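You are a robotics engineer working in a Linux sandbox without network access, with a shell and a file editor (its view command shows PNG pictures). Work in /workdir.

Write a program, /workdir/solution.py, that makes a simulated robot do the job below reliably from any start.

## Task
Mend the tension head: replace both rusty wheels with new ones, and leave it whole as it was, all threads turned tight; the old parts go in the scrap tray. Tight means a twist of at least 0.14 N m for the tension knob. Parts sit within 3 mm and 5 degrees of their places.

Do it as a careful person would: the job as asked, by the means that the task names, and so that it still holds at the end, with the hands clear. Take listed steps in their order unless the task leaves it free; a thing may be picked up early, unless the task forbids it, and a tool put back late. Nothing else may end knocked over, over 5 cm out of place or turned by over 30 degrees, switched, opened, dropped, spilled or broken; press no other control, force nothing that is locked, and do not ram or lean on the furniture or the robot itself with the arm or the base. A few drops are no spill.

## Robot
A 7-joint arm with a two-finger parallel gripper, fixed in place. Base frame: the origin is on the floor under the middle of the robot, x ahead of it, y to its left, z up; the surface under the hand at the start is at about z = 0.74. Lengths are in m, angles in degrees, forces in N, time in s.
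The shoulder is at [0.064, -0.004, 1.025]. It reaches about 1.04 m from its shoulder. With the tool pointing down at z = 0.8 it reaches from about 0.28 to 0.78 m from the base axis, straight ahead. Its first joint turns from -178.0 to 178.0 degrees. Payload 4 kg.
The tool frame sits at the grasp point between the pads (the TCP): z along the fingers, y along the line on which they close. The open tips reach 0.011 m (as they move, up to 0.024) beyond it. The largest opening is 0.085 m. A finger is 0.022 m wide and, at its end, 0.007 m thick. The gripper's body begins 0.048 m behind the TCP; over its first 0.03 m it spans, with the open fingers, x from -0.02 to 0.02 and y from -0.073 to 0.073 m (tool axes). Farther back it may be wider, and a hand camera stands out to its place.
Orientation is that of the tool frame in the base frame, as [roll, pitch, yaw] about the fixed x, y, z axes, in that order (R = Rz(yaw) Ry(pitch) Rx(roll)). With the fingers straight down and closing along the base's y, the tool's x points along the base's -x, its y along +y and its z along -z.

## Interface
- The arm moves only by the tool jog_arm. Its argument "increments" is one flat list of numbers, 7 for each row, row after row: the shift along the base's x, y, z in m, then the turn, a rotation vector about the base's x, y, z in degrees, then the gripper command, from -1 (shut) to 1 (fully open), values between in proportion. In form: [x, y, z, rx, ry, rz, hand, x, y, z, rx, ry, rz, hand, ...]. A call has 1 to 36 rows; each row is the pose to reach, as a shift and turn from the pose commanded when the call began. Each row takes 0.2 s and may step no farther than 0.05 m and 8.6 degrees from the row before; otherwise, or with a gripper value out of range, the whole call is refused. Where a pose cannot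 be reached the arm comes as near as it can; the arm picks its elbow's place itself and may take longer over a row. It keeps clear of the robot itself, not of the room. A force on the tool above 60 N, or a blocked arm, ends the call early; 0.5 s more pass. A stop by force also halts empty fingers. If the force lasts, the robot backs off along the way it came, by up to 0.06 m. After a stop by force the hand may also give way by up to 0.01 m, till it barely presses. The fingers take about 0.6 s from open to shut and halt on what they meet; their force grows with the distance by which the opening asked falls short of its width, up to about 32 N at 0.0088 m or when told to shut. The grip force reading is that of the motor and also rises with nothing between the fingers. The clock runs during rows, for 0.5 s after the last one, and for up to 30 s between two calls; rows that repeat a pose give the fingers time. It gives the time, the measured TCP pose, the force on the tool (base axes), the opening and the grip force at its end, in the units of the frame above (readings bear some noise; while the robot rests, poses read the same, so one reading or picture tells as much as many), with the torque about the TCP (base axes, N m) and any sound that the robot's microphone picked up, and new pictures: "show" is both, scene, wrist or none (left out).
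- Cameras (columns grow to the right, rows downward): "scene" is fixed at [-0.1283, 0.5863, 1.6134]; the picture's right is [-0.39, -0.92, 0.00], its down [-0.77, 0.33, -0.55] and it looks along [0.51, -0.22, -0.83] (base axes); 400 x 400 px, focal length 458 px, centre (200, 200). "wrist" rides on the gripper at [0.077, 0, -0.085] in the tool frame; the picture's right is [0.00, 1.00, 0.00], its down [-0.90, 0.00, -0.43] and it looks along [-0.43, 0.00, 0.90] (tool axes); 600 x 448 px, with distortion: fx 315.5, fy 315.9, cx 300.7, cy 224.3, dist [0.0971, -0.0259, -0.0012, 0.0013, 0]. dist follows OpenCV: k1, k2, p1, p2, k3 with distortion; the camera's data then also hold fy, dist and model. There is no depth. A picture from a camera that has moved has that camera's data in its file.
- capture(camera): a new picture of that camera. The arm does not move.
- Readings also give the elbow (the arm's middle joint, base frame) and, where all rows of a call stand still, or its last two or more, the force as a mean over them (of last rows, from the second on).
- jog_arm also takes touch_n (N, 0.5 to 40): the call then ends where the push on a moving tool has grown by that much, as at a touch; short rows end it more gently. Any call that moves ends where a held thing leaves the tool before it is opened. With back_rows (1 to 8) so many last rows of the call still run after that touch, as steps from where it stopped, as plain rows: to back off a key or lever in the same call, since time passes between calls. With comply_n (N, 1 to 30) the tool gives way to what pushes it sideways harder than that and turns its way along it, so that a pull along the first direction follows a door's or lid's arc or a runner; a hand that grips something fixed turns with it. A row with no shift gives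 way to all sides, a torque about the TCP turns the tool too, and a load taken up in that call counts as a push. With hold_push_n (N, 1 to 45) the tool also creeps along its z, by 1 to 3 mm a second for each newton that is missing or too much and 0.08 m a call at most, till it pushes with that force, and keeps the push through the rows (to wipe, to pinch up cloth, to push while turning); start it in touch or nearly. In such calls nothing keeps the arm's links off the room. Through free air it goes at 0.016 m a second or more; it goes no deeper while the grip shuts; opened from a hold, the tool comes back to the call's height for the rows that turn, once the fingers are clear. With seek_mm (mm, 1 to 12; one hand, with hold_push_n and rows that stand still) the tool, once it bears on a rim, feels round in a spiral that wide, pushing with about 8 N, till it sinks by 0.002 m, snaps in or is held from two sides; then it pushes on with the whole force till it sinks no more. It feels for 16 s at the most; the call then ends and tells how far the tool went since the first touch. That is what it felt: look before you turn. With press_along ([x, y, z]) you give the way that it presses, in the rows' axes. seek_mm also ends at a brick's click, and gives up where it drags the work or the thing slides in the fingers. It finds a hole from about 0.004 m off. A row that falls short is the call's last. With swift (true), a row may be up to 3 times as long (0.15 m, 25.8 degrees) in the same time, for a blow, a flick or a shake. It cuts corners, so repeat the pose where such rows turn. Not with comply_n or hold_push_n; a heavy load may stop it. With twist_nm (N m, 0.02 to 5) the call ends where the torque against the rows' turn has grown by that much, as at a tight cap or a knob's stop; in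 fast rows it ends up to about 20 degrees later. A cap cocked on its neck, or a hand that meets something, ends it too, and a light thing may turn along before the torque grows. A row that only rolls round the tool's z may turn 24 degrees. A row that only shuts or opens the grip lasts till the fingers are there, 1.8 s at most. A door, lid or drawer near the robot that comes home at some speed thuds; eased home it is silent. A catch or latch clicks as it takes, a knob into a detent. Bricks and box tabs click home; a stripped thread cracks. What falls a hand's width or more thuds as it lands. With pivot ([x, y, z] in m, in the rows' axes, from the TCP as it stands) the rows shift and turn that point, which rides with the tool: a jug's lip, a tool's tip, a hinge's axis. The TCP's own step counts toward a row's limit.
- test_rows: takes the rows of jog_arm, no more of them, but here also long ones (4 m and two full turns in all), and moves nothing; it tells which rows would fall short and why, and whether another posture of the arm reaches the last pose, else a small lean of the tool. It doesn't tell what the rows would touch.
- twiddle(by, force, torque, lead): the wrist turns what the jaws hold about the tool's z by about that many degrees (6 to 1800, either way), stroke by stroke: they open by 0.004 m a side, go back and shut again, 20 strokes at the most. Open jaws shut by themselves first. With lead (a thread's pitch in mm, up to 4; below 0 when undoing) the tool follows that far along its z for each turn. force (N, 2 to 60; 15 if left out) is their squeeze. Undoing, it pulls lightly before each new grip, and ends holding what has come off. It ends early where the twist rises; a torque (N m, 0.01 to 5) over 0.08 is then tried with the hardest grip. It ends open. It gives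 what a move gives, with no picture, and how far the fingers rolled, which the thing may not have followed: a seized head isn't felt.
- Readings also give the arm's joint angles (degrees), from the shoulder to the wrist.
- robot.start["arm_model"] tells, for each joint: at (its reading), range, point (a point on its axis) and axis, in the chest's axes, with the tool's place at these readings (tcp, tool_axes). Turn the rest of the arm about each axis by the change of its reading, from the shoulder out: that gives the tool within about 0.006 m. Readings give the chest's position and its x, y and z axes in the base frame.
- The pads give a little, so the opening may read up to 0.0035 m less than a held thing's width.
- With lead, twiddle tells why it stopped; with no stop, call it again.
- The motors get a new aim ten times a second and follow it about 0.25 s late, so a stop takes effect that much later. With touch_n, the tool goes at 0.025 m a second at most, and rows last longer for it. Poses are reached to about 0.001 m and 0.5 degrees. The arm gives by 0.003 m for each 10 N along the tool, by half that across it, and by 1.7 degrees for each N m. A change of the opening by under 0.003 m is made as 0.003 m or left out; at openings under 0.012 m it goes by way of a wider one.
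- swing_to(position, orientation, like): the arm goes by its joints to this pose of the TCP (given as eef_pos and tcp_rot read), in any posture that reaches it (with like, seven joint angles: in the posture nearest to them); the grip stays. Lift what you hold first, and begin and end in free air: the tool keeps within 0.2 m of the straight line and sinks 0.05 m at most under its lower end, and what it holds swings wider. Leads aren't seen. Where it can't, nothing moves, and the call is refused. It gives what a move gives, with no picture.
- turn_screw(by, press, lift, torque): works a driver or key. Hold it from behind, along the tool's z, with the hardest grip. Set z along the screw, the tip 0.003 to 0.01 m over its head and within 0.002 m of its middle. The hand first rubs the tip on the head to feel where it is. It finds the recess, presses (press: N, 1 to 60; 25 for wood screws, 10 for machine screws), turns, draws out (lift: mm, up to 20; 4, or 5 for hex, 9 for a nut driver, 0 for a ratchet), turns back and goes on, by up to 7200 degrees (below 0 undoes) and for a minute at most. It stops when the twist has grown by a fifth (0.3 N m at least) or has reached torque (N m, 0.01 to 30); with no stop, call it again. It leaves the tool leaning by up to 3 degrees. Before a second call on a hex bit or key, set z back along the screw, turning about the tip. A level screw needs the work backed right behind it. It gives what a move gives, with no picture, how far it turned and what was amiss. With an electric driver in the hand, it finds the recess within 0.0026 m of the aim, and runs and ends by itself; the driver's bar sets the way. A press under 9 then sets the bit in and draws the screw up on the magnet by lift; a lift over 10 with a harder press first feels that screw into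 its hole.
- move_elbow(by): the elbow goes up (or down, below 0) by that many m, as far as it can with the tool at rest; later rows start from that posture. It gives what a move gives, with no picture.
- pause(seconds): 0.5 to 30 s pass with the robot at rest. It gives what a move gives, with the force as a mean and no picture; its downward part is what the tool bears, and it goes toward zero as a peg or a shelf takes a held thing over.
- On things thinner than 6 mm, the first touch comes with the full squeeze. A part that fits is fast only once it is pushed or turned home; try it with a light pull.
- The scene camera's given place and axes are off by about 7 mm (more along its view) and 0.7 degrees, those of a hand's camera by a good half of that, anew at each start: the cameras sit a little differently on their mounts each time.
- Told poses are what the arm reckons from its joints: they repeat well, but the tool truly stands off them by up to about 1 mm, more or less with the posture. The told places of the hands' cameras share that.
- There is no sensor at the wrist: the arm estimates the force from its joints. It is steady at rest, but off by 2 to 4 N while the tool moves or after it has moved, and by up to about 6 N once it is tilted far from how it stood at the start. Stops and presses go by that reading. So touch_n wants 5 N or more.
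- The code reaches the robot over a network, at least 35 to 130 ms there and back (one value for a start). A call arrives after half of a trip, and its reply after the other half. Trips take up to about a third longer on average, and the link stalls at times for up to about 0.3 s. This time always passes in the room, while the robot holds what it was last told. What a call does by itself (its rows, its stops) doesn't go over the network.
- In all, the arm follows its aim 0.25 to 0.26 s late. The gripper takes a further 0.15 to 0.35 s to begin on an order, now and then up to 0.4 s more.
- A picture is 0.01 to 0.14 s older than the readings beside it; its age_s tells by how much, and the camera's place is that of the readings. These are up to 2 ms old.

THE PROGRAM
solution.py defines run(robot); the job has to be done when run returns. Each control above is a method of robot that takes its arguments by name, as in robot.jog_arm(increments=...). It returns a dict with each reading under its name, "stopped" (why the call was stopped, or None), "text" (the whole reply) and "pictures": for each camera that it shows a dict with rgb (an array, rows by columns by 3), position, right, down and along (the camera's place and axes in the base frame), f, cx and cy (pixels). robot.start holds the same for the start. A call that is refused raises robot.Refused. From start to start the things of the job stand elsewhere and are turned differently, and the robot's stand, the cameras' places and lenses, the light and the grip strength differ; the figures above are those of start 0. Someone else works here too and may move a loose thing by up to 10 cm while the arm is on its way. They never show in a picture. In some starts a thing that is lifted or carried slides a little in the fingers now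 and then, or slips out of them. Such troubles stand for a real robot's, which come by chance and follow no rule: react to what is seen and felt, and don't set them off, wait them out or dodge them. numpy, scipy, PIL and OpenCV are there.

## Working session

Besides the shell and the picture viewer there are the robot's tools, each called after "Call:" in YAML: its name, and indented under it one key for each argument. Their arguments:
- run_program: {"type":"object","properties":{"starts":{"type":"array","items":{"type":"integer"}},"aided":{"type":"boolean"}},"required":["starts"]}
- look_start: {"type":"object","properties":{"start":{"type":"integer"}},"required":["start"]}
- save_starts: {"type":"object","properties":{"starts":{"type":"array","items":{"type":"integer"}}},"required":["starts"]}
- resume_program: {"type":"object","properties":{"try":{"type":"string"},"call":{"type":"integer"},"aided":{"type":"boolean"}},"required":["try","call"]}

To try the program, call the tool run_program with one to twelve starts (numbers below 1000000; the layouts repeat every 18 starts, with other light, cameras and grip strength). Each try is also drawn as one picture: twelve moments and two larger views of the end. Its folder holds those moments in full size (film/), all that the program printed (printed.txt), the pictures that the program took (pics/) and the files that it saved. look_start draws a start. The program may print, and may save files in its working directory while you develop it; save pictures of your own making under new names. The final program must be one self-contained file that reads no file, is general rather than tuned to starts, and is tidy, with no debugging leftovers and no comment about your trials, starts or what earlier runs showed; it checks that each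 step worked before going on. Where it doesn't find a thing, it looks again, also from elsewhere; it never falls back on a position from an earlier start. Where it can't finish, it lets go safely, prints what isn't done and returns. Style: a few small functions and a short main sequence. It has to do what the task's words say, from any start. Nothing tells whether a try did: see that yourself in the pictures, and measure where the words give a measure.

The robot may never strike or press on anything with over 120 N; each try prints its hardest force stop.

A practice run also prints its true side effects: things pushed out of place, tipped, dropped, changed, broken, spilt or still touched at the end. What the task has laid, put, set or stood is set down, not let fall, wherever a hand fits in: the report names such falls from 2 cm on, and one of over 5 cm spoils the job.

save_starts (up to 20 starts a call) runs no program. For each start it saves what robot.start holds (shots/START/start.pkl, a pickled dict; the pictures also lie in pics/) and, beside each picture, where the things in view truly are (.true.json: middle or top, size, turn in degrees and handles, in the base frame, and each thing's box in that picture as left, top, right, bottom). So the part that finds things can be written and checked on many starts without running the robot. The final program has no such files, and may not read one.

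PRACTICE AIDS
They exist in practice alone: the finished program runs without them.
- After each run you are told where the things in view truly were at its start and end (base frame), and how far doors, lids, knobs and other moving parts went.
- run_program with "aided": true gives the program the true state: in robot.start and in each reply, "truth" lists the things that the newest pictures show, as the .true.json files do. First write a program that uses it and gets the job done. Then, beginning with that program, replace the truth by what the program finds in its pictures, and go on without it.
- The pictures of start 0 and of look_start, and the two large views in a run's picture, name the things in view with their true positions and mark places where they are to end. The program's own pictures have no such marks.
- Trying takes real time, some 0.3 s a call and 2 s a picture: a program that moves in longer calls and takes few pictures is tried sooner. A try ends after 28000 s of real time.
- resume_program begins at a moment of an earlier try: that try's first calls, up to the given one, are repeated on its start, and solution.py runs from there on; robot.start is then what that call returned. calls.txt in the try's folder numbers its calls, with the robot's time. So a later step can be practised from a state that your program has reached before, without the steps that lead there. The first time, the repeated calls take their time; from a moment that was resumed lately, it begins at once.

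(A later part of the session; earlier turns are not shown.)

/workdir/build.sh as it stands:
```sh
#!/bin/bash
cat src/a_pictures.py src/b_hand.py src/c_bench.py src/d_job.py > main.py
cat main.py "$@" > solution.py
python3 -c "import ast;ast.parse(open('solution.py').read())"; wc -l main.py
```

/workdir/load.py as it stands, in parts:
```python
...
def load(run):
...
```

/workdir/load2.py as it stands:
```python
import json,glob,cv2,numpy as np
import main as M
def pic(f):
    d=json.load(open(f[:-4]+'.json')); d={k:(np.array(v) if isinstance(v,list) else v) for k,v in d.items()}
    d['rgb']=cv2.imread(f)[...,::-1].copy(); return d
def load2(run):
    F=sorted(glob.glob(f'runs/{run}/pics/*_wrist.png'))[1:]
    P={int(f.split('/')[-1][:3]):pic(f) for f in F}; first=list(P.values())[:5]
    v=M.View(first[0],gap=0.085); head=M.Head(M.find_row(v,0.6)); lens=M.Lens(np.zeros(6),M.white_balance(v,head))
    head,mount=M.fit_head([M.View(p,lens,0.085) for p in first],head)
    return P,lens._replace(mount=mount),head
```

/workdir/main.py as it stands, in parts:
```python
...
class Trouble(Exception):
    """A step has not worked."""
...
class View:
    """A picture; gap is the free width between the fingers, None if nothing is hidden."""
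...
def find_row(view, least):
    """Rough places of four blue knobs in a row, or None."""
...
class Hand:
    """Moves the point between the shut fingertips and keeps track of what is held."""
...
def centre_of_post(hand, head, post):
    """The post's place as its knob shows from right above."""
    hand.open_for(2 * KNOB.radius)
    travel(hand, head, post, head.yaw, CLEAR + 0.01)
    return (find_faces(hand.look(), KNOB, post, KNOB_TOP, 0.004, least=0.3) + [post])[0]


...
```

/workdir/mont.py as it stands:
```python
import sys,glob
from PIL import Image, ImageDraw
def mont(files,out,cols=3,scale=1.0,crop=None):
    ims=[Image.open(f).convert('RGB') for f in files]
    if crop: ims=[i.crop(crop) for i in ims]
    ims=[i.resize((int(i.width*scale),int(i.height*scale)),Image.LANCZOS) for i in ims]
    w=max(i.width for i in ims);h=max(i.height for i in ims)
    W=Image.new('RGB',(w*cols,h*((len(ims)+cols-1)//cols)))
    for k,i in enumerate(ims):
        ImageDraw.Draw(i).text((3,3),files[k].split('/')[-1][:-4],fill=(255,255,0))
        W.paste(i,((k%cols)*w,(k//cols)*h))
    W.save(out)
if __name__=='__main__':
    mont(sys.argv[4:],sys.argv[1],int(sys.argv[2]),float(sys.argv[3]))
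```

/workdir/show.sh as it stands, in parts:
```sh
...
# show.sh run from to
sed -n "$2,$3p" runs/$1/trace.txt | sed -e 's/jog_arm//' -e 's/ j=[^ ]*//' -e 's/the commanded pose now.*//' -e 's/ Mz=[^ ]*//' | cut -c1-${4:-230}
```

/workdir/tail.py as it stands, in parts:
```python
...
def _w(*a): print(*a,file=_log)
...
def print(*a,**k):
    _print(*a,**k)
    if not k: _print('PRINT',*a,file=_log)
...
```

Call:
run_program:
  starts: [2010,2011,2012,2013,2014,2015,2016,2017,2018,2019,2020,2021]

```text
start 2010: the program ran to its end; ended at 1519 s after 444 calls; force stops 0; side effects: none; picture: runs/022_start2010/film.png
truly, at the start (base frame, m): tension wheel middle [0.65, 0.267, 0.749], turned -137.0 degrees; pressure disc middle [0.331, 0.475, 0.803], turned -45.0 degrees; spring barrel middle [0.331, 0.475, 0.818], turned -45.0 degrees; tension wheel middle [0.379, 0.427, 0.793], turned -45.0 degrees; pressure disc middle [0.379, 0.427, 0.803], turned -45.0 degrees; spring barrel middle [0.379, 0.427, 0.818], turned -45.0 degrees; tension wheel middle [0.705, 0.208, 0.749], turned -137.0 degrees; pressure disc middle [0.427, 0.379, 0.803], turned -45.0 degrees; spring barrel middle [0.427, 0.379, 0.818], turned -45.0 degrees; tension wheel middle [0.475, 0.331, 0.793], turned -45.0 degrees; pressure disc middle [0.475, 0.331, 0.803], turned -45.0 degrees; spring barrel middle [0.475, 0.331, 0.818], turned -45.0 degrees; tension knob middle [0.331, 0.475, 0.838], turned -45.0 degrees; tension knob middle [0.379, 0.427, 0.838], turned -45.0 degrees; tension knob middle [0.427, 0.379, 0.838], turned -45.0 degrees; tension knob middle [0.475, 0.331, 0.838], turned -45.0 degrees
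truly, at the end (base frame, m): tension wheel middle [0.331, 0.476, 0.793], turned 90.0 degrees; pressure disc middle [0.33, 0.475, 0.803], turned -90.0 degrees; spring barrel middle [0.331, 0.476, 0.818], turned -45.0 degrees; tension wheel middle [0.379, 0.427, 0.793], turned -45.0 degrees; pressure disc middle [0.379, 0.427, 0.803], turned -45.0 degrees; spring barrel middle [0.379, 0.427, 0.818], turned -45.0 degrees; tension wheel middle [0.427, 0.379, 0.793], turned 113.0 degrees; pressure disc middle [0.427, 0.379, 0.803], turned -45.0 degrees; spring barrel middle [0.427, 0.38, 0.818], turned -46.0 degrees; tension wheel middle [0.475, 0.331, 0.793], turned -45.0 degrees; pressure disc middle [0.475, 0.331, 0.803], turned -45.0 degrees; spring barrel middle [0.475, 0.331, 0.818], turned -45.0 degrees; tension knob middle [0.331, 0.475, 0.838], turned -46.0 degrees; tension knob middle [0.379, 0.427, 0.838], turned -45.0 degrees; tension knob middle [0.427, 0.379, 0.839], turned -45.0 degrees; tension knob middle [0.475, 0.331, 0.838], turned -45.0 degrees
the fingers did not close on the pressure disc; looking again
both wheels are replaced

start 2011: the program ran to its end; ended at 1484 s after 421 calls; force stops 0; side effects: none; picture: runs/022_start2011/film.png
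truly, at the start (base frame, m): tension wheel middle [0.442, 0.191, 0.749], turned -130.0 degrees; pressure disc middle [0.331, 0.475, 0.803], turned -45.0 degrees; spring barrel middle [0.331, 0.475, 0.818], turned -45.0 degrees; tension wheel middle [0.379, 0.427, 0.793], turned -45.0 degrees; pressure disc middle [0.379, 0.427, 0.803], turned -45.0 degrees; spring barrel middle [0.379, 0.427, 0.818], turned -45.0 degrees; tension wheel middle [0.503, 0.139, 0.749], turned -130.0 degrees; pressure disc middle [0.427, 0.379, 0.803], turned -45.0 degrees; spring barrel middle [0.427, 0.379, 0.818], turned -45.0 degrees; tension wheel middle [0.475, 0.331, 0.793], turned -45.0 degrees; pressure disc middle [0.475, 0.331, 0.803], turned -45.0 degrees; spring barrel middle [0.475, 0.331, 0.818], turned -45.0 degrees; tension knob middle [0.331, 0.475, 0.838], turned -45.0 degrees; tension knob middle [0.379, 0.427, 0.838], turned -45.0 degrees; tension knob middle [0.427, 0.379, 0.838], turned -45.0 degrees; tension knob middle [0.475, 0.331, 0.838], turned -45.0 degrees
truly, at the end (base frame, m): tension wheel middle [0.427, 0.379, 0.793], turned -130.0 degrees; pressure disc middle [0.331, 0.476, 0.803], turned -45.0 degrees; tension wheel middle [0.379, 0.427, 0.793], turned -45.0 degrees; pressure disc middle [0.379, 0.427, 0.803], turned -45.0 degrees; tension wheel middle [0.33, 0.475, 0.793], turned -130.0 degrees; pressure disc middle [0.427, 0.379, 0.803], turned -45.0 degrees; spring barrel middle [0.427, 0.379, 0.818], turned -45.0 degrees; tension wheel middle [0.475, 0.331, 0.793], turned -45.0 degrees; pressure disc middle [0.475, 0.331, 0.803], turned -45.0 degrees; spring barrel middle [0.475, 0.331, 0.818], turned -45.0 degrees; tension knob middle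 [0.331, 0.475, 0.839], turned -45.0 degrees; tension knob middle [0.379, 0.427, 0.838], turned -45.0 degrees; tension knob middle [0.427, 0.379, 0.839], turned -44.0 degrees; tension knob middle [0.475, 0.331, 0.838], turned -45.0 degrees; rusty wheel middle [0.197, 0.639, 0.749], turned -47.0 degrees; rusty wheel middle [0.155, 0.604, 0.749], turned -44.0 degrees
the place in the scrap tray is taken; looking for another
both wheels are replaced

start 2012: the program ran to its end; ended at 1468 s after 426 calls; force stops 0; side effects: none; picture: runs/022_start2012/film.png
truly, at the start (base frame, m): tension wheel middle [0.451, 0.281, 0.749], turned -133.0 degrees; pressure disc middle [0.402, 0.546, 0.803], turned -45.0 degrees; tension wheel middle [0.45, 0.498, 0.793], turned -45.0 degrees; pressure disc middle [0.45, 0.498, 0.803], turned -45.0 degrees; tension wheel middle [0.509, 0.226, 0.749], turned -133.0 degrees; pressure disc middle [0.498, 0.45, 0.803], turned -45.0 degrees; spring barrel middle [0.498, 0.45, 0.818], turned -45.0 degrees; tension wheel middle [0.546, 0.402, 0.793], turned -45.0 degrees; pressure disc middle [0.546, 0.402, 0.803], turned -45.0 degrees; spring barrel middle [0.546, 0.402, 0.818], turned -45.0 degrees; tension knob middle [0.402, 0.546, 0.838], turned -45.0 degrees; tension knob middle [0.45, 0.498, 0.838], turned -45.0 degrees; tension knob middle [0.498, 0.45, 0.838], turned -45.0 degrees; tension knob middle [0.546, 0.402, 0.838], turned -45.0 degrees; rusty wheel middle [0.402, 0.546, 0.793], turned -45.0 degrees; rusty wheel middle [0.498, 0.45, 0.793], turned -45.0 degrees
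truly, at the end (base frame, m): tension wheel middle [0.498, 0.45, 0.793], turned -133.0 degrees; pressure disc middle [0.402, 0.546, 0.803], turned -45.0 degrees; tension wheel middle [0.45, 0.498, 0.793], turned -45.0 degrees; pressure disc middle [0.45, 0.498, 0.803], turned -45.0 degrees; tension wheel middle [0.402, 0.546, 0.793], turned -133.0 degrees; pressure disc middle [0.498, 0.45, 0.803], turned -45.0 degrees; spring barrel middle [0.498, 0.449, 0.818], turned -45.0 degrees; tension wheel middle [0.546, 0.402, 0.793], turned -45.0 degrees; pressure disc middle [0.546, 0.402, 0.803], turned -45.0 degrees; spring barrel middle [0.546, 0.402, 0.818], turned -45.0 degrees; tension knob middle [0.402, 0.546, 0.839], turned -46.0 degrees; tension knob middle [0.45, 0.498, 0.838], turned -45.0 degrees; tension knob middle [0.498, 0.45, 0.839], turned -46.0 degrees; tension knob middle [0.546, 0.402, 0.838], turned -45.0 degrees; rusty wheel middle [0.267, 0.647, 0.749], turned -46.0 degrees; rusty wheel middle [0.251, 0.7, 0.749], turned -46.0 degrees
both wheels are replaced

start 2013: the program ran to its end; ended at 1495 s after 440 calls; force stops 0; side effects: none; picture: runs/022_start2013/film.png
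truly, at the start (base frame, m): tension wheel middle [0.537, 0.322, 0.749], turned -123.0 degrees; pressure disc middle [0.295, 0.581, 0.803], turned -45.0 degrees; tension wheel middle [0.344, 0.533, 0.793], turned -45.0 degrees; pressure disc middle [0.344, 0.533, 0.803], turned -45.0 degrees; tension wheel middle [0.604, 0.278, 0.749], turned -123.0 degrees; pressure disc middle [0.392, 0.485, 0.803], turned -45.0 degrees; tension wheel middle [0.44, 0.437, 0.793], turned -45.0 degrees; pressure disc middle [0.44, 0.437, 0.803], turned -45.0 degrees; spring barrel middle [0.44, 0.437, 0.818], turned -45.0 degrees; tension knob middle [0.295, 0.581, 0.838], turned -45.0 degrees; tension knob middle [0.344, 0.533, 0.838], turned -45.0 degrees; tension knob middle [0.392, 0.485, 0.838], turned -45.0 degrees; tension knob middle [0.44, 0.437, 0.838], turned -45.0 degrees; rusty wheel middle [0.295, 0.581, 0.793], turned -45.0 degrees; rusty wheel middle [0.392, 0.485, 0.793], turned -45.0 degrees; tension scrap top [0.17, 0.707, 0.744], turned -45.0 degrees
truly, at the end (base frame, m): tension wheel middle [0.295, 0.581, 0.793], turned -119.0 degrees; pressure disc middle [0.296, 0.582, 0.803], turned -45.0 degrees; tension wheel middle [0.344, 0.533, 0.793], turned -45.0 degrees; pressure disc middle [0.344, 0.533, 0.803], turned -45.0 degrees; tension wheel middle [0.392, 0.485, 0.793], turned -118.0 degrees; pressure disc middle [0.392, 0.485, 0.803], turned -45.0 degrees; spring barrel middle [0.392, 0.486, 0.818], turned -45.0 degrees; tension wheel middle [0.44, 0.437, 0.793], turned -45.0 degrees; pressure disc middle [0.44, 0.437, 0.803], turned -45.0 degrees; spring barrel middle [0.44, 0.437, 0.818], turned -45.0 degrees; tension knob middle [0.295, 0.581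, 0.838], turned -46.0 degrees; tension knob middle [0.344, 0.533, 0.838], turned -45.0 degrees; tension knob middle [0.392, 0.485, 0.838], turned -104.0 degrees; tension knob middle [0.44, 0.437, 0.838], turned -45.0 degrees; rusty wheel middle [0.166, 0.676, 0.749], turned -45.0 degrees; rusty wheel middle [0.126, 0.714, 0.749], turned -45.0 degrees
both wheels are replaced

start 2014: the program ran to its end; ended at 1469 s after 430 calls; force stops 0; side effects: none; picture: runs/022_start2014/film.png
truly, at the start (base frame, m): tension wheel middle [0.558, 0.345, 0.749], turned -154.0 degrees; pressure disc middle [0.295, 0.581, 0.803], turned -45.0 degrees; spring barrel middle [0.295, 0.581, 0.818], turned -45.0 degrees; tension wheel middle [0.344, 0.533, 0.793], turned -45.0 degrees; pressure disc middle [0.344, 0.533, 0.803], turned -45.0 degrees; spring barrel middle [0.344, 0.533, 0.818], turned -45.0 degrees; tension wheel middle [0.593, 0.274, 0.749], turned -154.0 degrees; pressure disc middle [0.392, 0.485, 0.803], turned -45.0 degrees; spring barrel middle [0.392, 0.485, 0.818], turned -45.0 degrees; tension wheel middle [0.44, 0.437, 0.793], turned -45.0 degrees; pressure disc middle [0.44, 0.437, 0.803], turned -45.0 degrees; spring barrel middle [0.44, 0.437, 0.818], turned -45.0 degrees; tension knob middle [0.295, 0.581, 0.838], turned -45.0 degrees; tension knob middle [0.344, 0.533, 0.838], turned -45.0 degrees; tension knob middle [0.392, 0.485, 0.838], turned -45.0 degrees; tension knob middle [0.44, 0.437, 0.838], turned -45.0 degrees
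truly, at the end (base frame, m): tension wheel middle [0.296, 0.582, 0.793], turned 101.0 degrees; tension wheel middle [0.344, 0.533, 0.793], turned -45.0 degrees; tension wheel middle [0.392, 0.485, 0.793], turned -154.0 degrees; pressure disc middle [0.392, 0.485, 0.803], turned -45.0 degrees; spring barrel middle [0.392, 0.485, 0.818], turned -45.0 degrees; tension wheel middle [0.44, 0.437, 0.793], turned -45.0 degrees; pressure disc middle [0.44, 0.437, 0.803], turned -45.0 degrees; spring barrel middle [0.44, 0.437, 0.818], turned -45.0 degrees; tension knob middle [0.344, 0.533, 0.838], turned -45.0 degrees; tension knob middle [0.392, 0.485, 0.839], turned -45.0 degrees; tension knob middle [0.44, 0.437, 0.838], turned -45.0 degrees; rusty wheel middle [0.164, 0.674, 0.749], turned -45.0 degrees; rusty wheel middle [0.126, 0.714, 0.749], turned -44.0 degrees; tension scrap top [0.166, 0.703, 0.744], turned -45.0 degrees; spares tray middle [0.584, 0.314, 0.744], turned -64.0 degrees; tension head leaflet middle [0.591, 0.725, 0.873], turned -37.0 degrees
both wheels are replaced

start 2015: the program ran to its end; ended at 1455 s after 418 calls; force stops 0; side effects: none; picture: runs/022_start2015/film.png
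truly, at the start (base frame, m): tension wheel middle [0.56, 0.233, 0.749], turned -138.0 degrees; pressure disc middle [0.295, 0.511, 0.803], turned -45.0 degrees; spring barrel middle [0.295, 0.511, 0.818], turned -45.0 degrees; tension wheel middle [0.344, 0.463, 0.793], turned -45.0 degrees; pressure disc middle [0.344, 0.463, 0.803], turned -45.0 degrees; spring barrel middle [0.344, 0.463, 0.818], turned -45.0 degrees; tension wheel middle [0.613, 0.174, 0.749], turned -138.0 degrees; pressure disc middle [0.392, 0.414, 0.803], turned -45.0 degrees; spring barrel middle [0.392, 0.414, 0.818], turned -45.0 degrees; tension wheel middle [0.44, 0.366, 0.793], turned -45.0 degrees; pressure disc middle [0.44, 0.366, 0.803], turned -45.0 degrees; spring barrel middle [0.44, 0.366, 0.818], turned -45.0 degrees; tension knob middle [0.295, 0.511, 0.838], turned -45.0 degrees; tension knob middle [0.344, 0.463, 0.838], turned -45.0 degrees; tension knob middle [0.392, 0.414, 0.838], turned -45.0 degrees; tension knob middle [0.44, 0.366, 0.838], turned -45.0 degrees
truly, at the end (base frame, m): tension wheel middle [0.295, 0.511, 0.793], turned -138.0 degrees; pressure disc middle [0.295, 0.511, 0.803], turned -45.0 degrees; tension wheel middle [0.344, 0.463, 0.793], turned -45.0 degrees; tension wheel middle [0.391, 0.414, 0.793], turned -138.0 degrees; pressure disc middle [0.392, 0.414, 0.803], turned -45.0 degrees; spring barrel middle [0.391, 0.414, 0.818], turned -45.0 degrees; tension wheel middle [0.44, 0.366, 0.793], turned -45.0 degrees; pressure disc middle [0.44, 0.366, 0.803], turned -45.0 degrees; spring barrel middle [0.44, 0.366, 0.818], turned -45.0 degrees; tension knob middle [0.295, 0.511, 0.838], turned -45.0 degrees; tension knob middle [0.344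, 0.463, 0.838], turned -45.0 degrees; tension knob middle [0.392, 0.414, 0.838], turned -47.0 degrees; tension knob middle [0.44, 0.366, 0.838], turned -45.0 degrees; rusty wheel middle [0.151, 0.615, 0.749], turned -46.0 degrees; rusty wheel middle [0.149, 0.671, 0.749], turned -46.0 degrees; tension scrap top [0.166, 0.632, 0.744], turned -45.0 degrees
both wheels are replaced

start 2016: the program ran to its end; ended at 1462 s after 420 calls; force stops 0; side effects: none; picture: runs/022_start2016/film.png
truly, at the start (base frame, m): tension wheel middle [0.588, 0.211, 0.749], turned -148.0 degrees; pressure disc middle [0.331, 0.475, 0.803], turned -45.0 degrees; spring barrel middle [0.331, 0.475, 0.818], turned -45.0 degrees; tension wheel middle [0.379, 0.427, 0.793], turned -45.0 degrees; pressure disc middle [0.379, 0.427, 0.803], turned -45.0 degrees; spring barrel middle [0.379, 0.427, 0.818], turned -45.0 degrees; tension wheel middle [0.631, 0.144, 0.749], turned -148.0 degrees; pressure disc middle [0.427, 0.379, 0.803], turned -45.0 degrees; spring barrel middle [0.427, 0.379, 0.818], turned -45.0 degrees; tension wheel middle [0.475, 0.331, 0.793], turned -45.0 degrees; pressure disc middle [0.475, 0.331, 0.803], turned -45.0 degrees; spring barrel middle [0.475, 0.331, 0.818], turned -45.0 degrees; tension knob middle [0.331, 0.475, 0.838], turned -45.0 degrees; tension knob middle [0.379, 0.427, 0.838], turned -45.0 degrees; tension knob middle [0.427, 0.379, 0.838], turned -45.0 degrees; tension knob middle [0.475, 0.331, 0.838], turned -45.0 degrees
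truly, at the end (base frame, m): tension wheel middle [0.33, 0.475, 0.793], turned -153.0 degrees; pressure disc middle [0.331, 0.475, 0.803], turned -45.0 degrees; spring barrel middle [0.33, 0.475, 0.818], turned -45.0 degrees; tension wheel middle [0.379, 0.427, 0.793], turned -45.0 degrees; pressure disc middle [0.379, 0.427, 0.803], turned -45.0 degrees; spring barrel middle [0.379, 0.427, 0.818], turned -45.0 degrees; tension wheel middle [0.427, 0.379, 0.793], turned -151.0 degrees; pressure disc middle [0.427, 0.379, 0.803], turned -45.0 degrees; spring barrel middle [0.427, 0.379, 0.818], turned -45.0 degrees; tension wheel middle [0.475, 0.331, 0.793], turned -45.0 degrees; pressure disc middle [0.475, 0.331, 0.803], turned -45.0 degrees; spring barrel middle [0.475, 0.331, 0.818], turned -45.0 degrees; tension knob middle [0.331, 0.475, 0.839], turned -44.0 degrees; tension knob middle [0.379, 0.427, 0.838], turned -45.0 degrees; tension knob middle [0.427, 0.379, 0.839], turned -45.0 degrees; tension knob middle [0.475, 0.331, 0.838], turned -45.0 degrees
both wheels are replaced

start 2017: the program ran to its end; ended at 1578 s after 514 calls; force stops 0; side effects: none; picture: runs/022_start2017/film.png
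truly, at the start (base frame, m): tension wheel middle [0.55, 0.318, 0.749], turned -129.0 degrees; pressure disc middle [0.402, 0.617, 0.803], turned -45.0 degrees; spring barrel middle [0.402, 0.617, 0.818], turned -45.0 degrees; tension wheel middle [0.45, 0.569, 0.793], turned -45.0 degrees; pressure disc middle [0.45, 0.569, 0.803], turned -45.0 degrees; spring barrel middle [0.45, 0.569, 0.818], turned -45.0 degrees; tension wheel middle [0.612, 0.268, 0.749], turned -129.0 degrees; pressure disc middle [0.498, 0.521, 0.803], turned -45.0 degrees; spring barrel middle [0.498, 0.521, 0.818], turned -45.0 degrees; tension wheel middle [0.546, 0.472, 0.793], turned -45.0 degrees; pressure disc middle [0.546, 0.472, 0.803], turned -45.0 degrees; spring barrel middle [0.546, 0.472, 0.818], turned -45.0 degrees; tension knob middle [0.402, 0.617, 0.838], turned -45.0 degrees; tension knob middle [0.45, 0.569, 0.838], turned -45.0 degrees; tension knob middle [0.498, 0.521, 0.838], turned -45.0 degrees; tension knob middle [0.546, 0.472, 0.838], turned -45.0 degrees
truly, at the end (base frame, m): tension wheel middle [0.402, 0.617, 0.793], turned -128.0 degrees; pressure disc middle [0.402, 0.617, 0.803], turned -45.0 degrees; spring barrel middle [0.402, 0.617, 0.818], turned -45.0 degrees; tension wheel middle [0.45, 0.569, 0.793], turned -45.0 degrees; pressure disc middle [0.45, 0.569, 0.803], turned -45.0 degrees; spring barrel middle [0.45, 0.569, 0.818], turned -45.0 degrees; tension wheel middle [0.498, 0.521, 0.793], turned -128.0 degrees; pressure disc middle [0.498, 0.521, 0.803], turned -45.0 degrees; spring barrel middle [0.498, 0.52, 0.818], turned -45.0 degrees; tension wheel middle [0.546, 0.472, 0.793], turned -45.0 degrees; pressure disc middle [0.546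, 0.472, 0.803], turned -45.0 degrees; spring barrel middle [0.546, 0.472, 0.818], turned -45.0 degrees; tension knob middle [0.402, 0.617, 0.838], turned 118.0 degrees; tension knob middle [0.45, 0.569, 0.838], turned -45.0 degrees; tension knob middle [0.498, 0.521, 0.838], turned -46.0 degrees; tension knob middle [0.546, 0.472, 0.838], turned -45.0 degrees
the tension knob slipped out; trying again
setting the tension knob right
setting the tension knob right
both wheels are replaced

start 2018: the program ran to its end; ended at 1435 s after 413 calls; force stops 0; side effects: none; picture: runs/022_start2018/film.png
truly, at the start (base frame, m): tension wheel middle [0.545, 0.311, 0.749], turned -161.0 degrees; pressure disc middle [0.296, 0.581, 0.803], turned -45.0 degrees; tension wheel middle [0.344, 0.533, 0.793], turned -45.0 degrees; pressure disc middle [0.344, 0.533, 0.803], turned -45.0 degrees; spring barrel middle [0.344, 0.533, 0.818], turned -45.0 degrees; tension wheel middle [0.571, 0.235, 0.749], turned -161.0 degrees; pressure disc middle [0.392, 0.485, 0.803], turned -45.0 degrees; spring barrel middle [0.392, 0.485, 0.818], turned -45.0 degrees; tension wheel middle [0.44, 0.437, 0.793], turned -45.0 degrees; pressure disc middle [0.44, 0.437, 0.803], turned -45.0 degrees; spring barrel middle [0.44, 0.437, 0.818], turned -45.0 degrees; tension knob middle [0.296, 0.581, 0.838], turned -45.0 degrees; tension knob middle [0.344, 0.533, 0.838], turned -45.0 degrees; tension knob middle [0.392, 0.485, 0.838], turned -45.0 degrees; tension knob middle [0.44, 0.437, 0.838], turned -45.0 degrees; rusty wheel middle [0.296, 0.581, 0.793], turned -45.0 degrees
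truly, at the end (base frame, m): tension wheel middle [0.295, 0.581, 0.793], turned -154.0 degrees; pressure disc middle [0.296, 0.582, 0.803], turned -45.0 degrees; tension wheel middle [0.344, 0.533, 0.793], turned -45.0 degrees; pressure disc middle [0.344, 0.533, 0.803], turned -45.0 degrees; tension wheel middle [0.391, 0.485, 0.793], turned -161.0 degrees; pressure disc middle [0.391, 0.485, 0.803], turned -45.0 degrees; spring barrel middle [0.391, 0.485, 0.818], turned -45.0 degrees; tension wheel middle [0.44, 0.437, 0.793], turned -45.0 degrees; pressure disc middle [0.44, 0.437, 0.803], turned -45.0 degrees; spring barrel middle [0.44, 0.437, 0.818], turned -45.0 degrees; tension knob middle [0.296, 0.581, 0.839], turned -45.0 degrees; tension knob middle [0.344, 0.533, 0.838], turned -45.0 degrees; tension knob middle [0.392, 0.485, 0.839], turned -44.0 degrees; tension knob middle [0.44, 0.437, 0.838], turned -45.0 degrees; rusty wheel middle [0.167, 0.674, 0.749], turned -44.0 degrees; rusty wheel middle [0.128, 0.711, 0.749], turned -44.0 degrees
both wheels are replaced

start 2019: the program ran to its end; ended at 33 s after 33 calls; force stops 0; side effects: none; picture: runs/022_start2019/film.png
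truly, at the start (base frame, m): tension wheel middle [0.602, 0.216, 0.749], turned -137.0 degrees; pressure disc middle [0.366, 0.511, 0.803], turned -45.0 degrees; tension wheel middle [0.414, 0.462, 0.793], turned -45.0 degrees; pressure disc middle [0.414, 0.462, 0.803], turned -45.0 degrees; tension wheel middle [0.656, 0.158, 0.749], turned -137.0 degrees; pressure disc middle [0.462, 0.414, 0.803], turned -45.0 degrees; tension wheel middle [0.511, 0.366, 0.793], turned -45.0 degrees; pressure disc middle [0.511, 0.366, 0.803], turned -45.0 degrees; spring barrel middle [0.511, 0.366, 0.818], turned -45.0 degrees; tension knob middle [0.366, 0.511, 0.838], turned -45.0 degrees; tension knob middle [0.414, 0.462, 0.838], turned -45.0 degrees; tension knob middle [0.462, 0.414, 0.838], turned -45.0 degrees; tension knob middle [0.511, 0.366, 0.838], turned -45.0 degrees; rusty wheel middle [0.366, 0.511, 0.793], turned -45.0 degrees; rusty wheel middle [0.462, 0.414, 0.793], turned -45.0 degrees; tension scrap top [0.24, 0.636, 0.744], turned -45.0 degrees
truly, at the end (base frame, m): tension wheel middle [0.602, 0.216, 0.749], turned -137.0 degrees; pressure disc middle [0.366, 0.511, 0.803], turned -45.0 degrees; tension wheel middle [0.414, 0.462, 0.793], turned -45.0 degrees; pressure disc middle [0.414, 0.462, 0.803], turned -45.0 degrees; tension wheel middle [0.656, 0.158, 0.749], turned -137.0 degrees; pressure disc middle [0.462, 0.414, 0.803], turned -45.0 degrees; spring barrel middle [0.462, 0.414, 0.818], turned -45.0 degrees; tension wheel middle [0.511, 0.366, 0.793], turned -45.0 degrees; pressure disc middle [0.511, 0.366, 0.803], turned -45.0 degrees; tension knob middle [0.366, 0.511, 0.838], turned -45.0 degrees; tension knob middle [0.414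, 0.462, 0.838], turned -45.0 degrees; tension knob middle [0.462, 0.414, 0.838], turned -45.0 degrees; tension knob middle [0.511, 0.366, 0.838], turned -45.0 degrees; rusty wheel middle [0.366, 0.511, 0.793], turned -45.0 degrees; rusty wheel middle [0.462, 0.414, 0.793], turned -45.0 degrees; tension scrap top [0.24, 0.636, 0.744], turned -45.0 degrees
stopped: row 1 steps farther than a row can; nothing moved
not done: 2 of the 2 wheels not replaced

start 2020: the program ran to its end; ended at 1553 s after 498 calls; force stops 0; side effects: none; picture: runs/022_start2020/film.png
truly, at the start (base frame, m): tension wheel middle [0.706, 0.171, 0.749], turned -98.0 degrees; pressure disc middle [0.472, 0.475, 0.803], turned -45.0 degrees; spring barrel middle [0.472, 0.475, 0.818], turned -45.0 degrees; tension wheel middle [0.52, 0.427, 0.793], turned -45.0 degrees; pressure disc middle [0.52, 0.427, 0.803], turned -45.0 degrees; spring barrel middle [0.52, 0.427, 0.818], turned -45.0 degrees; tension wheel middle [0.785, 0.161, 0.749], turned -98.0 degrees; pressure disc middle [0.569, 0.379, 0.803], turned -45.0 degrees; spring barrel middle [0.569, 0.379, 0.818], turned -45.0 degrees; tension wheel middle [0.617, 0.331, 0.793], turned -45.0 degrees; pressure disc middle [0.617, 0.331, 0.803], turned -45.0 degrees; spring barrel middle [0.617, 0.331, 0.818], turned -45.0 degrees; tension knob middle [0.472, 0.475, 0.838], turned -45.0 degrees; tension knob middle [0.52, 0.427, 0.838], turned -45.0 degrees; tension knob middle [0.569, 0.379, 0.838], turned -45.0 degrees; tension knob middle [0.617, 0.331, 0.838], turned -45.0 degrees
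truly, at the end (base frame, m): tension wheel middle [0.568, 0.379, 0.793], turned -98.0 degrees; pressure disc middle [0.473, 0.475, 0.803], turned -45.0 degrees; tension wheel middle [0.52, 0.427, 0.793], turned -45.0 degrees; pressure disc middle [0.52, 0.427, 0.803], turned -45.0 degrees; tension wheel middle [0.473, 0.475, 0.793], turned 26.0 degrees; pressure disc middle [0.569, 0.379, 0.803], turned -45.0 degrees; spring barrel middle [0.569, 0.379, 0.818], turned -45.0 degrees; tension wheel middle [0.617, 0.331, 0.793], turned -45.0 degrees; pressure disc middle [0.617, 0.331, 0.803], turned -45.0 degrees; spring barrel middle [0.617, 0.331, 0.818], turned -45.0 degrees; tension knob middle [0.472, 0.475, 0.839], turned -45.0 degrees; tension knob middle [0.52, 0.427, 0.838], turned -45.0 degrees; tension knob middle [0.569, 0.379, 0.839], turned -99.0 degrees; tension knob middle [0.617, 0.331, 0.838], turned -45.0 degrees; rusty wheel middle [0.329, 0.582, 0.749], turned -45.0 degrees; rusty wheel middle [0.331, 0.639, 0.749], turned -45.0 degrees
the rusty wheel slipped out; trying again
the tension knob slipped out; trying again
setting the tension knob right
setting the tension knob right
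both wheels are replaced

start 2021: the program ran to its end; ended at 1539 s after 465 calls; force stops 0; side effects: none; picture: runs/022_start2021/film.png
truly, at the start (base frame, m): tension wheel middle [0.659, 0.24, 0.749], turned -99.0 degrees; pressure disc middle [0.437, 0.511, 0.803], turned -45.0 degrees; spring barrel middle [0.437, 0.511, 0.818], turned -45.0 degrees; tension wheel middle [0.485, 0.463, 0.793], turned -45.0 degrees; pressure disc middle [0.485, 0.463, 0.803], turned -45.0 degrees; spring barrel middle [0.485, 0.463, 0.818], turned -45.0 degrees; tension wheel middle [0.738, 0.228, 0.749], turned -99.0 degrees; pressure disc middle [0.533, 0.414, 0.803], turned -45.0 degrees; spring barrel middle [0.533, 0.414, 0.818], turned -45.0 degrees; tension wheel middle [0.581, 0.366, 0.793], turned -45.0 degrees; pressure disc middle [0.581, 0.366, 0.803], turned -45.0 degrees; spring barrel middle [0.581, 0.366, 0.818], turned -45.0 degrees; tension knob middle [0.437, 0.511, 0.838], turned -45.0 degrees; tension knob middle [0.485, 0.463, 0.838], turned -45.0 degrees; tension knob middle [0.533, 0.414, 0.838], turned -45.0 degrees; tension knob middle [0.581, 0.366, 0.838], turned -45.0 degrees
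truly, at the end (base frame, m): tension wheel middle [0.533, 0.415, 0.793], turned -90.0 degrees; pressure disc middle [0.437, 0.511, 0.803], turned -45.0 degrees; spring barrel middle [0.437, 0.511, 0.818], turned -45.0 degrees; tension wheel middle [0.485, 0.463, 0.793], turned -45.0 degrees; pressure disc middle [0.485, 0.463, 0.803], turned -45.0 degrees; spring barrel middle [0.485, 0.463, 0.818], turned -45.0 degrees; tension wheel middle [0.437, 0.511, 0.793], turned 98.0 degrees; pressure disc middle [0.533, 0.415, 0.803], turned -45.0 degrees; spring barrel middle [0.533, 0.414, 0.818], turned -45.0 degrees; tension wheel middle [0.581, 0.366, 0.793], turned -45.0 degrees; pressure disc middle [0.581, 0.366, 0.803], turned -45.0 degrees; spring barrel middle [0.581, 0.366, 0.818], turned -45.0 degrees; tension knob middle [0.437, 0.511, 0.838], turned -46.0 degrees; tension knob middle [0.485, 0.463, 0.838], turned -45.0 degrees; tension knob middle [0.533, 0.414, 0.838], turned -46.0 degrees; tension knob middle [0.581, 0.366, 0.838], turned -45.0 degrees
the new wheel slipped out; trying again
the new wheel slipped out; trying again
the pressure disc slipped out; trying again
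both wheels are replaced
```

```bash
cd /workdir; cmp main.py solution.py && echo same; cat runs/022_start2019/calls.txt | tr '\n' ';'; echo; ls runs/022_start2019/pics | grep png | tr '\n' ' '; echo; for f in runs/022_start2019/pics/*wrist.json; do python3 -c "
import json,sys;d=json.load(open('$f'));print('$f'[-14:],d['position'],d['right'])"; done; python3 -c "import os;print(os.path.getsize('runs/022_start2019/printed.txt'))"; echo; grep twiddle runs/022_start2013/calls.txt | tr '\n' ';'; echo; grep twiddle runs/022_start2012/calls.txt | tr '\n' ';'
```

```text
same
1 3.6 s jog_arm;2 3.7 s capture;3 6.9 s jog_arm;4 7.0 s capture;5 7.1 s capture;6 10.1 s jog_arm;7 10.2 s capture;8 11.3 s jog_arm;9 11.4 s capture;10 12.2 s jog_arm;11 12.3 s capture;12 13.1 s jog_arm;13 13.2 s capture;14 14.1 s jog_arm;15 14.2 s capture;16 15.6 s jog_arm;17 17.4 s jog_arm;18 18.2 s jog_arm;19 19.5 s jog_arm;20 20.3 s jog_arm;21 20.4 s capture;22 21.2 s jog_arm;23 22.0 s jog_arm;24 22.9 s jog_arm;25 23.6 s jog_arm;26 24.5 s jog_arm;27 25.3 s jog_arm;28 26.1 s jog_arm;29 26.9 s jog_arm;30 27.7 s jog_arm;31 28.6 s jog_arm;32 32.8 s jog_arm;
000_scene.png 000_wrist.png 002_wrist.png 005_wrist.png 006_scene.png 008_wrist.png 010_wrist.png 013_wrist.png 015_wrist.png 017_wrist.png 024_wrist.png 
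000_wrist.json [0.3828, 0.0115, 1.2024] [0.0025, 1.0, -0.0019]
002_wrist.json [0.4247, 0.3638, 1.1796] [0.9996, -0.0289, 0.0021]
005_wrist.json [0.6868, 0.0153, 1.1691] [0.0222, -0.9998, -0.0031]
008_wrist.json [0.5445, 0.3092, 1.1704] [0.4873, -0.8732, -0.0036]
010_wrist.json [0.5447, 0.3107, 1.1686] [0.4866, -0.8736, -0.0037]
013_wrist.json [0.545, 0.3105, 1.1678] [0.4738, -0.8806, -0.006]
015_wrist.json [0.5449, 0.3135, 1.166] [0.4892, -0.8721, -0.0059]
017_wrist.json [0.5431, 0.3174, 1.1642] [0.5174, -0.8558, -0.0073]
024_wrist.json [0.4717, 0.3596, 0.9809] [0.8005, -0.5994, -0.0028]
100

25 96.3 s twiddle;29 172.6 s twiddle;33 249.1 s twiddle;37 271.6 s twiddle;198 576.9 s twiddle;202 638.6 s twiddle;206 707.0 s twiddle;210 720.8 s twiddle;234 817.6 s twiddle;238 894.0 s twiddle;242 970.4 s twiddle;246 993.1 s twiddle;416 1330.4 s twiddle;420 1391.5 s twiddle;424 1462.5 s twiddle;428 1477.1 s twiddle;
23 95.6 s twiddle;27 173.9 s twiddle;31 250.8 s twiddle;35 273.3 s twiddle;200 580.7 s twiddle;204 642.0 s twiddle;208 712.3 s twiddle;212 726.1 s twiddle;236 824.1 s twiddle;240 900.9 s twiddle;244 978.5 s twiddle;248 1001.3 s twiddle;402 1301.9 s twiddle;406 1363.9 s twiddle;410 1434.8 s twiddle;414 1449.1 s twiddle;
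```

View /workdir/runs/022_start2019/film.png

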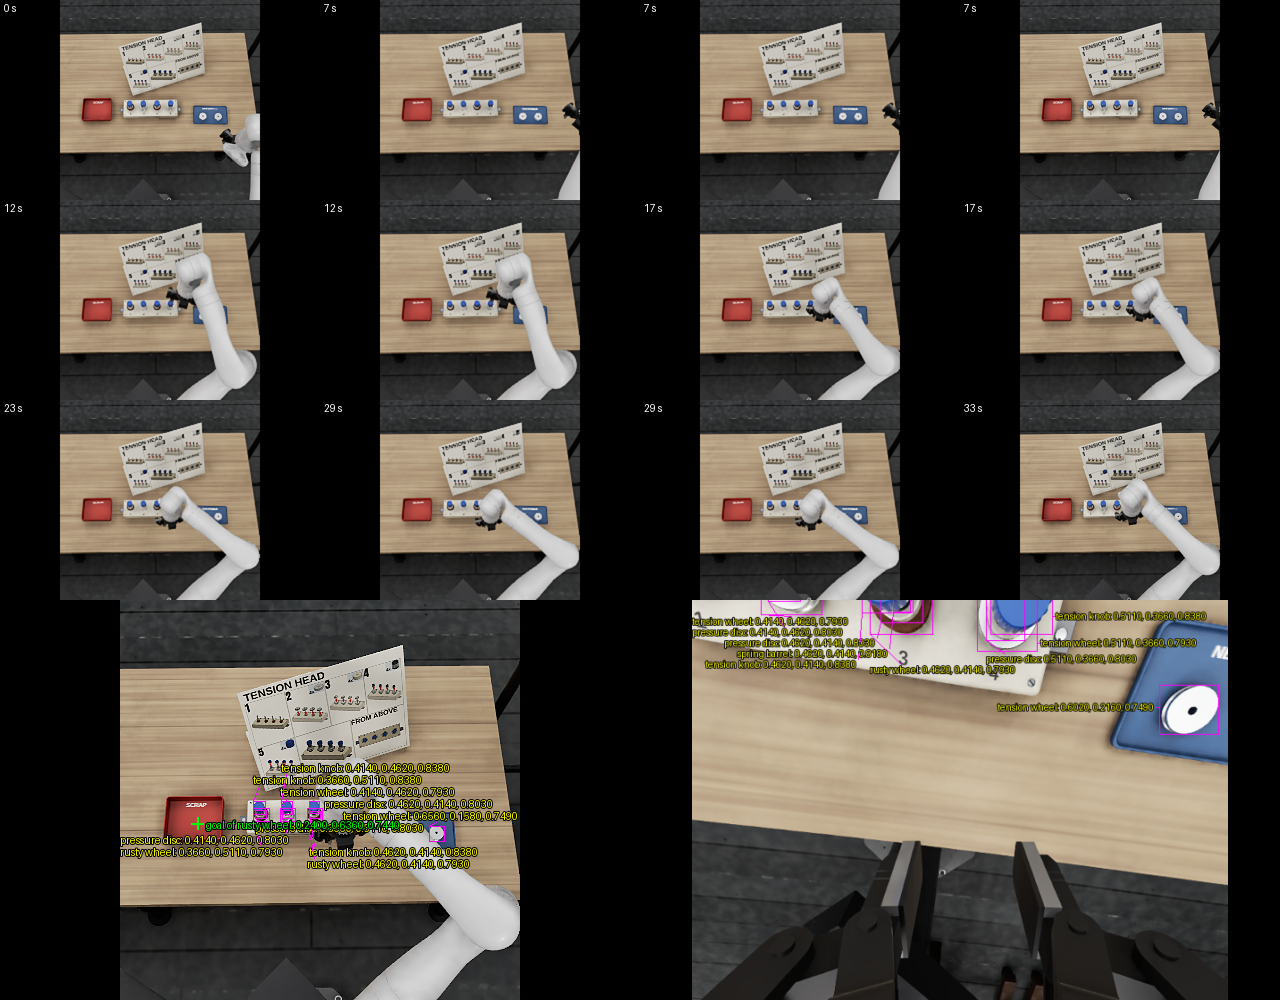

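```bash
cd /workdir; cp main.py main_v4.py; cat > inj3.py <<'E'
_mend=mend
def mend(hand,head,post):
    centre_of_post(hand,head,post); raise Trouble('dev stop')
_jog=Hand.jog
def _jog2(s,*a,**k):
    r=_jog(s,*a,**k); _w('      J',s.reply['joint angles'],s.reply['elbow'],s.reply['stopped']); return r
Hand.jog=_jog2
E
./build.sh tail.py inj3.py
```

```text
1015 main.py
```

Call:
run_program:
  starts: [2019]
  aided: true

```text
start 2019: the program ran to its end; ended at 24 s after 23 calls; force stops 0; side effects: none; picture: runs/023_start2019/film.png
truly, at the start (base frame, m): tension wheel middle [0.602, 0.216, 0.749], turned -137.0 degrees; pressure disc middle [0.366, 0.511, 0.803], turned -45.0 degrees; tension wheel middle [0.414, 0.462, 0.793], turned -45.0 degrees; pressure disc middle [0.414, 0.462, 0.803], turned -45.0 degrees; tension wheel middle [0.656, 0.158, 0.749], turned -137.0 degrees; pressure disc middle [0.462, 0.414, 0.803], turned -45.0 degrees; tension wheel middle [0.511, 0.366, 0.793], turned -45.0 degrees; pressure disc middle [0.511, 0.366, 0.803], turned -45.0 degrees; spring barrel middle [0.511, 0.366, 0.818], turned -45.0 degrees; tension knob middle [0.366, 0.511, 0.838], turned -45.0 degrees; tension knob middle [0.414, 0.462, 0.838], turned -45.0 degrees; tension knob middle [0.462, 0.414, 0.838], turned -45.0 degrees; tension knob middle [0.511, 0.366, 0.838], turned -45.0 degrees; rusty wheel middle [0.366, 0.511, 0.793], turned -45.0 degrees; rusty wheel middle [0.462, 0.414, 0.793], turned -45.0 degrees; tension scrap top [0.24, 0.636, 0.744], turned -45.0 degrees
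truly, at the end (base frame, m): tension wheel middle [0.602, 0.216, 0.749], turned -137.0 degrees; pressure disc middle [0.366, 0.511, 0.803], turned -45.0 degrees; tension wheel middle [0.414, 0.462, 0.793], turned -45.0 degrees; pressure disc middle [0.414, 0.462, 0.803], turned -45.0 degrees; tension wheel middle [0.656, 0.158, 0.749], turned -137.0 degrees; pressure disc middle [0.462, 0.414, 0.803], turned -45.0 degrees; spring barrel middle [0.462, 0.414, 0.818], turned -45.0 degrees; tension wheel middle [0.511, 0.366, 0.793], turned -45.0 degrees; pressure disc middle [0.511, 0.366, 0.803], turned -45.0 degrees; tension knob middle [0.366, 0.511, 0.838], turned -45.0 degrees; tension knob middle [0.414, 0.462, 0.838], turned -45.0 degrees; tension knob middle [0.462, 0.414, 0.838], turned -45.0 degrees; tension knob middle [0.511, 0.366, 0.838], turned -45.0 degrees; rusty wheel middle [0.366, 0.511, 0.793], turned -45.0 degrees; rusty wheel middle [0.462, 0.414, 0.793], turned -45.0 degrees; tension scrap top [0.24, 0.636, 0.744], turned -45.0 degrees
stopped: dev stop
not done: 2 of the 2 wheels not replaced
```

```bash
cd /workdir; grep -v capture runs/023_start2019/trace.txt | sed -e 's/jog_arm//' -e 's/ j=[^ ]*//' -e 's/ Mz=[^ ]*//' -e 's/ F=\[[^]]*\]//' | cut -c1-330 | head -24; python3 mont.py m.png 3 0.7 runs/022_start2019/pics/000_scene.png runs/022_start2019/pics/000_wrist.png runs/022_start2019/pics/002_wrist.png; python3 - <<'E'
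from main import *
from load2 import pic
for n,g in (('000_scene',None),('000_wrist',0.085),('002_wrist',0.085),('005_wrist',0.085),('006_scene',None)):
    v=View(pic(f'runs/022_start2019/pics/{n}.png'),gap=g)
    for least in (0.55,0.6):
        r=find_row(v,least); print(n,least,None if r is None else np.round(r[[0,-1]],3).tolist())
E
```

```text
> measure_head
   #1  t=3.7 p=[0.4225, 0.2857, 1.0946] r=[-180.0, 0.1, 88.1] w=0.0851 out of reach, approached as far as the arm can: row 12 (row 12: joint 1 at its end (1 is at the shoulder); short by 0.011 m and 3.0 degrees)
      J [175.4, -41.3, 93.1, 73.8, 42.1, 100.1, 15.8] [0.3329, -0.0101, 1.3451] None
   #3  t=7.0 p=[0.6099, 0.0123, 1.0837] r=[-179.9, 0.1, 1.4] w=0.0851
      J [154.3, -45.0, 113.0, 53.5, 41.5, 101.6, -21.9] [0.33, -0.1139, 1.327] None
   #6  t=10.5 p=[0.4781, 0.2718, 1.085] r=[-180.0, -0.4, 29.4] w=0.0851 out of reach, approached as far as the arm can: row 8 (row 8: joint 1 at its end (1 is at the shoulder); short by 0.011 m and 1.0 degrees)
      J [175.4, -47.8, 90.6, 67.7, 50.1, 104.0, -38.7] [0.368, -0.0129, 1.3121] None
   #8  t=11.7 p=[0.4788, 0.2724, 1.0836] r=[-179.9, -0.3, 29.4] w=0.0851 out of reach, approached as far as the arm can: row 1 (row 1: joint 1 at its end (1 is at the shoulder); short by 0.034 m and 3.0 degrees)
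      J [175.6, -48.0, 90.8, 67.6, 50.2, 103.9, -38.6] [0.368, -0.012, 1.3112] None
   #10  t=12.6 p=[0.4795, 0.2745, 1.0827] r=[-179.8, -0.8, 28.4] w=0.0851 out of reach, approached as far as the arm can: row 1 (row 1: joint 1 at its end (1 is at the shoulder); short by 0.02 m and 6.0 degrees)
      J [175.5, -47.8, 90.9, 68.0, 50.2, 103.2, -39.7] [0.368, -0.012, 1.3119] None
   #12  t=13.6 p=[0.4794, 0.2761, 1.0819] r=[-179.8, -0.8, 29.5] w=0.0851 out of reach, approached as far as the arm can: row 1 (row 1: joint 1 at its end (1 is at the shoulder); short by 0.013 m and 6.0 degrees)
      J [175.7, -48.1, 90.8, 68.0, 50.4, 103.2, -38.9] [0.369, -0.0109, 1.3108] None
   #14  t=14.5 p=[0.4804, 0.2783, 1.079] r=[-179.3, -1.3, 31.2] w=0.0851 out of reach, approached as far as the arm can: row 1 (row 1: joint 1 at its end (1 is at the shoulder); short by 0.014 m and 6.0 degrees)
      J [175.2, -48.4, 90.2, 68.7, 50.7, 102.3, -37.7] [0.3709, -0.0139, 1.309] None
> fit_head (.,.,.,.,.)
< fit_head (.,[-0.0023, -0.0025, 0.0072, 0.0002, -0.0008, 0.0033])
< measure_head (.,([0.3707, 0.5117],[0.4658, 0.4144]))
> centre_of_post [0.3707, 0.5117]
   #16  t=16.4 p=[0.4803, 0.2783, 1.0792] r=[-179.3, -1.3, 31.2] w=0.0395
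      J [175.2, -48.4, 90.2, 68.8, 50.7, 102.3, -37.7] [0.3699, -0.0141, 1.3089] None
   #17  t=17.9 p=[0.4797, 0.2795, 0.8936] r=[-179.9, 0.0, 31.2] w=0.0395
      J [173.6, -60.3, 99.0, 89.4, 59.8, 82.4, -47.3] [0.422, -0.0281, 1.2389] None
   #18  t=18.8 p=[0.4617, 0.2601, 0.8937] r=[-179.9, -0.2, 31.2] w=0.0395
000_scene 0.55 [[0.367, 0.522], [0.512, 0.378]]
000_scene 0.6 [[0.367, 0.522], [0.512, 0.378]]
000_wrist 0.55 None
000_wrist 0.6 None
002_wrist 0.55 None
002_wrist 0.6 None
005_wrist 0.55 None
005_wrist 0.6 None
006_scene 0.55 [[0.367, 0.522], [0.512, 0.378]]
006_scene 0.6 [[0.367, 0.522], [0.512, 0.378]]
```

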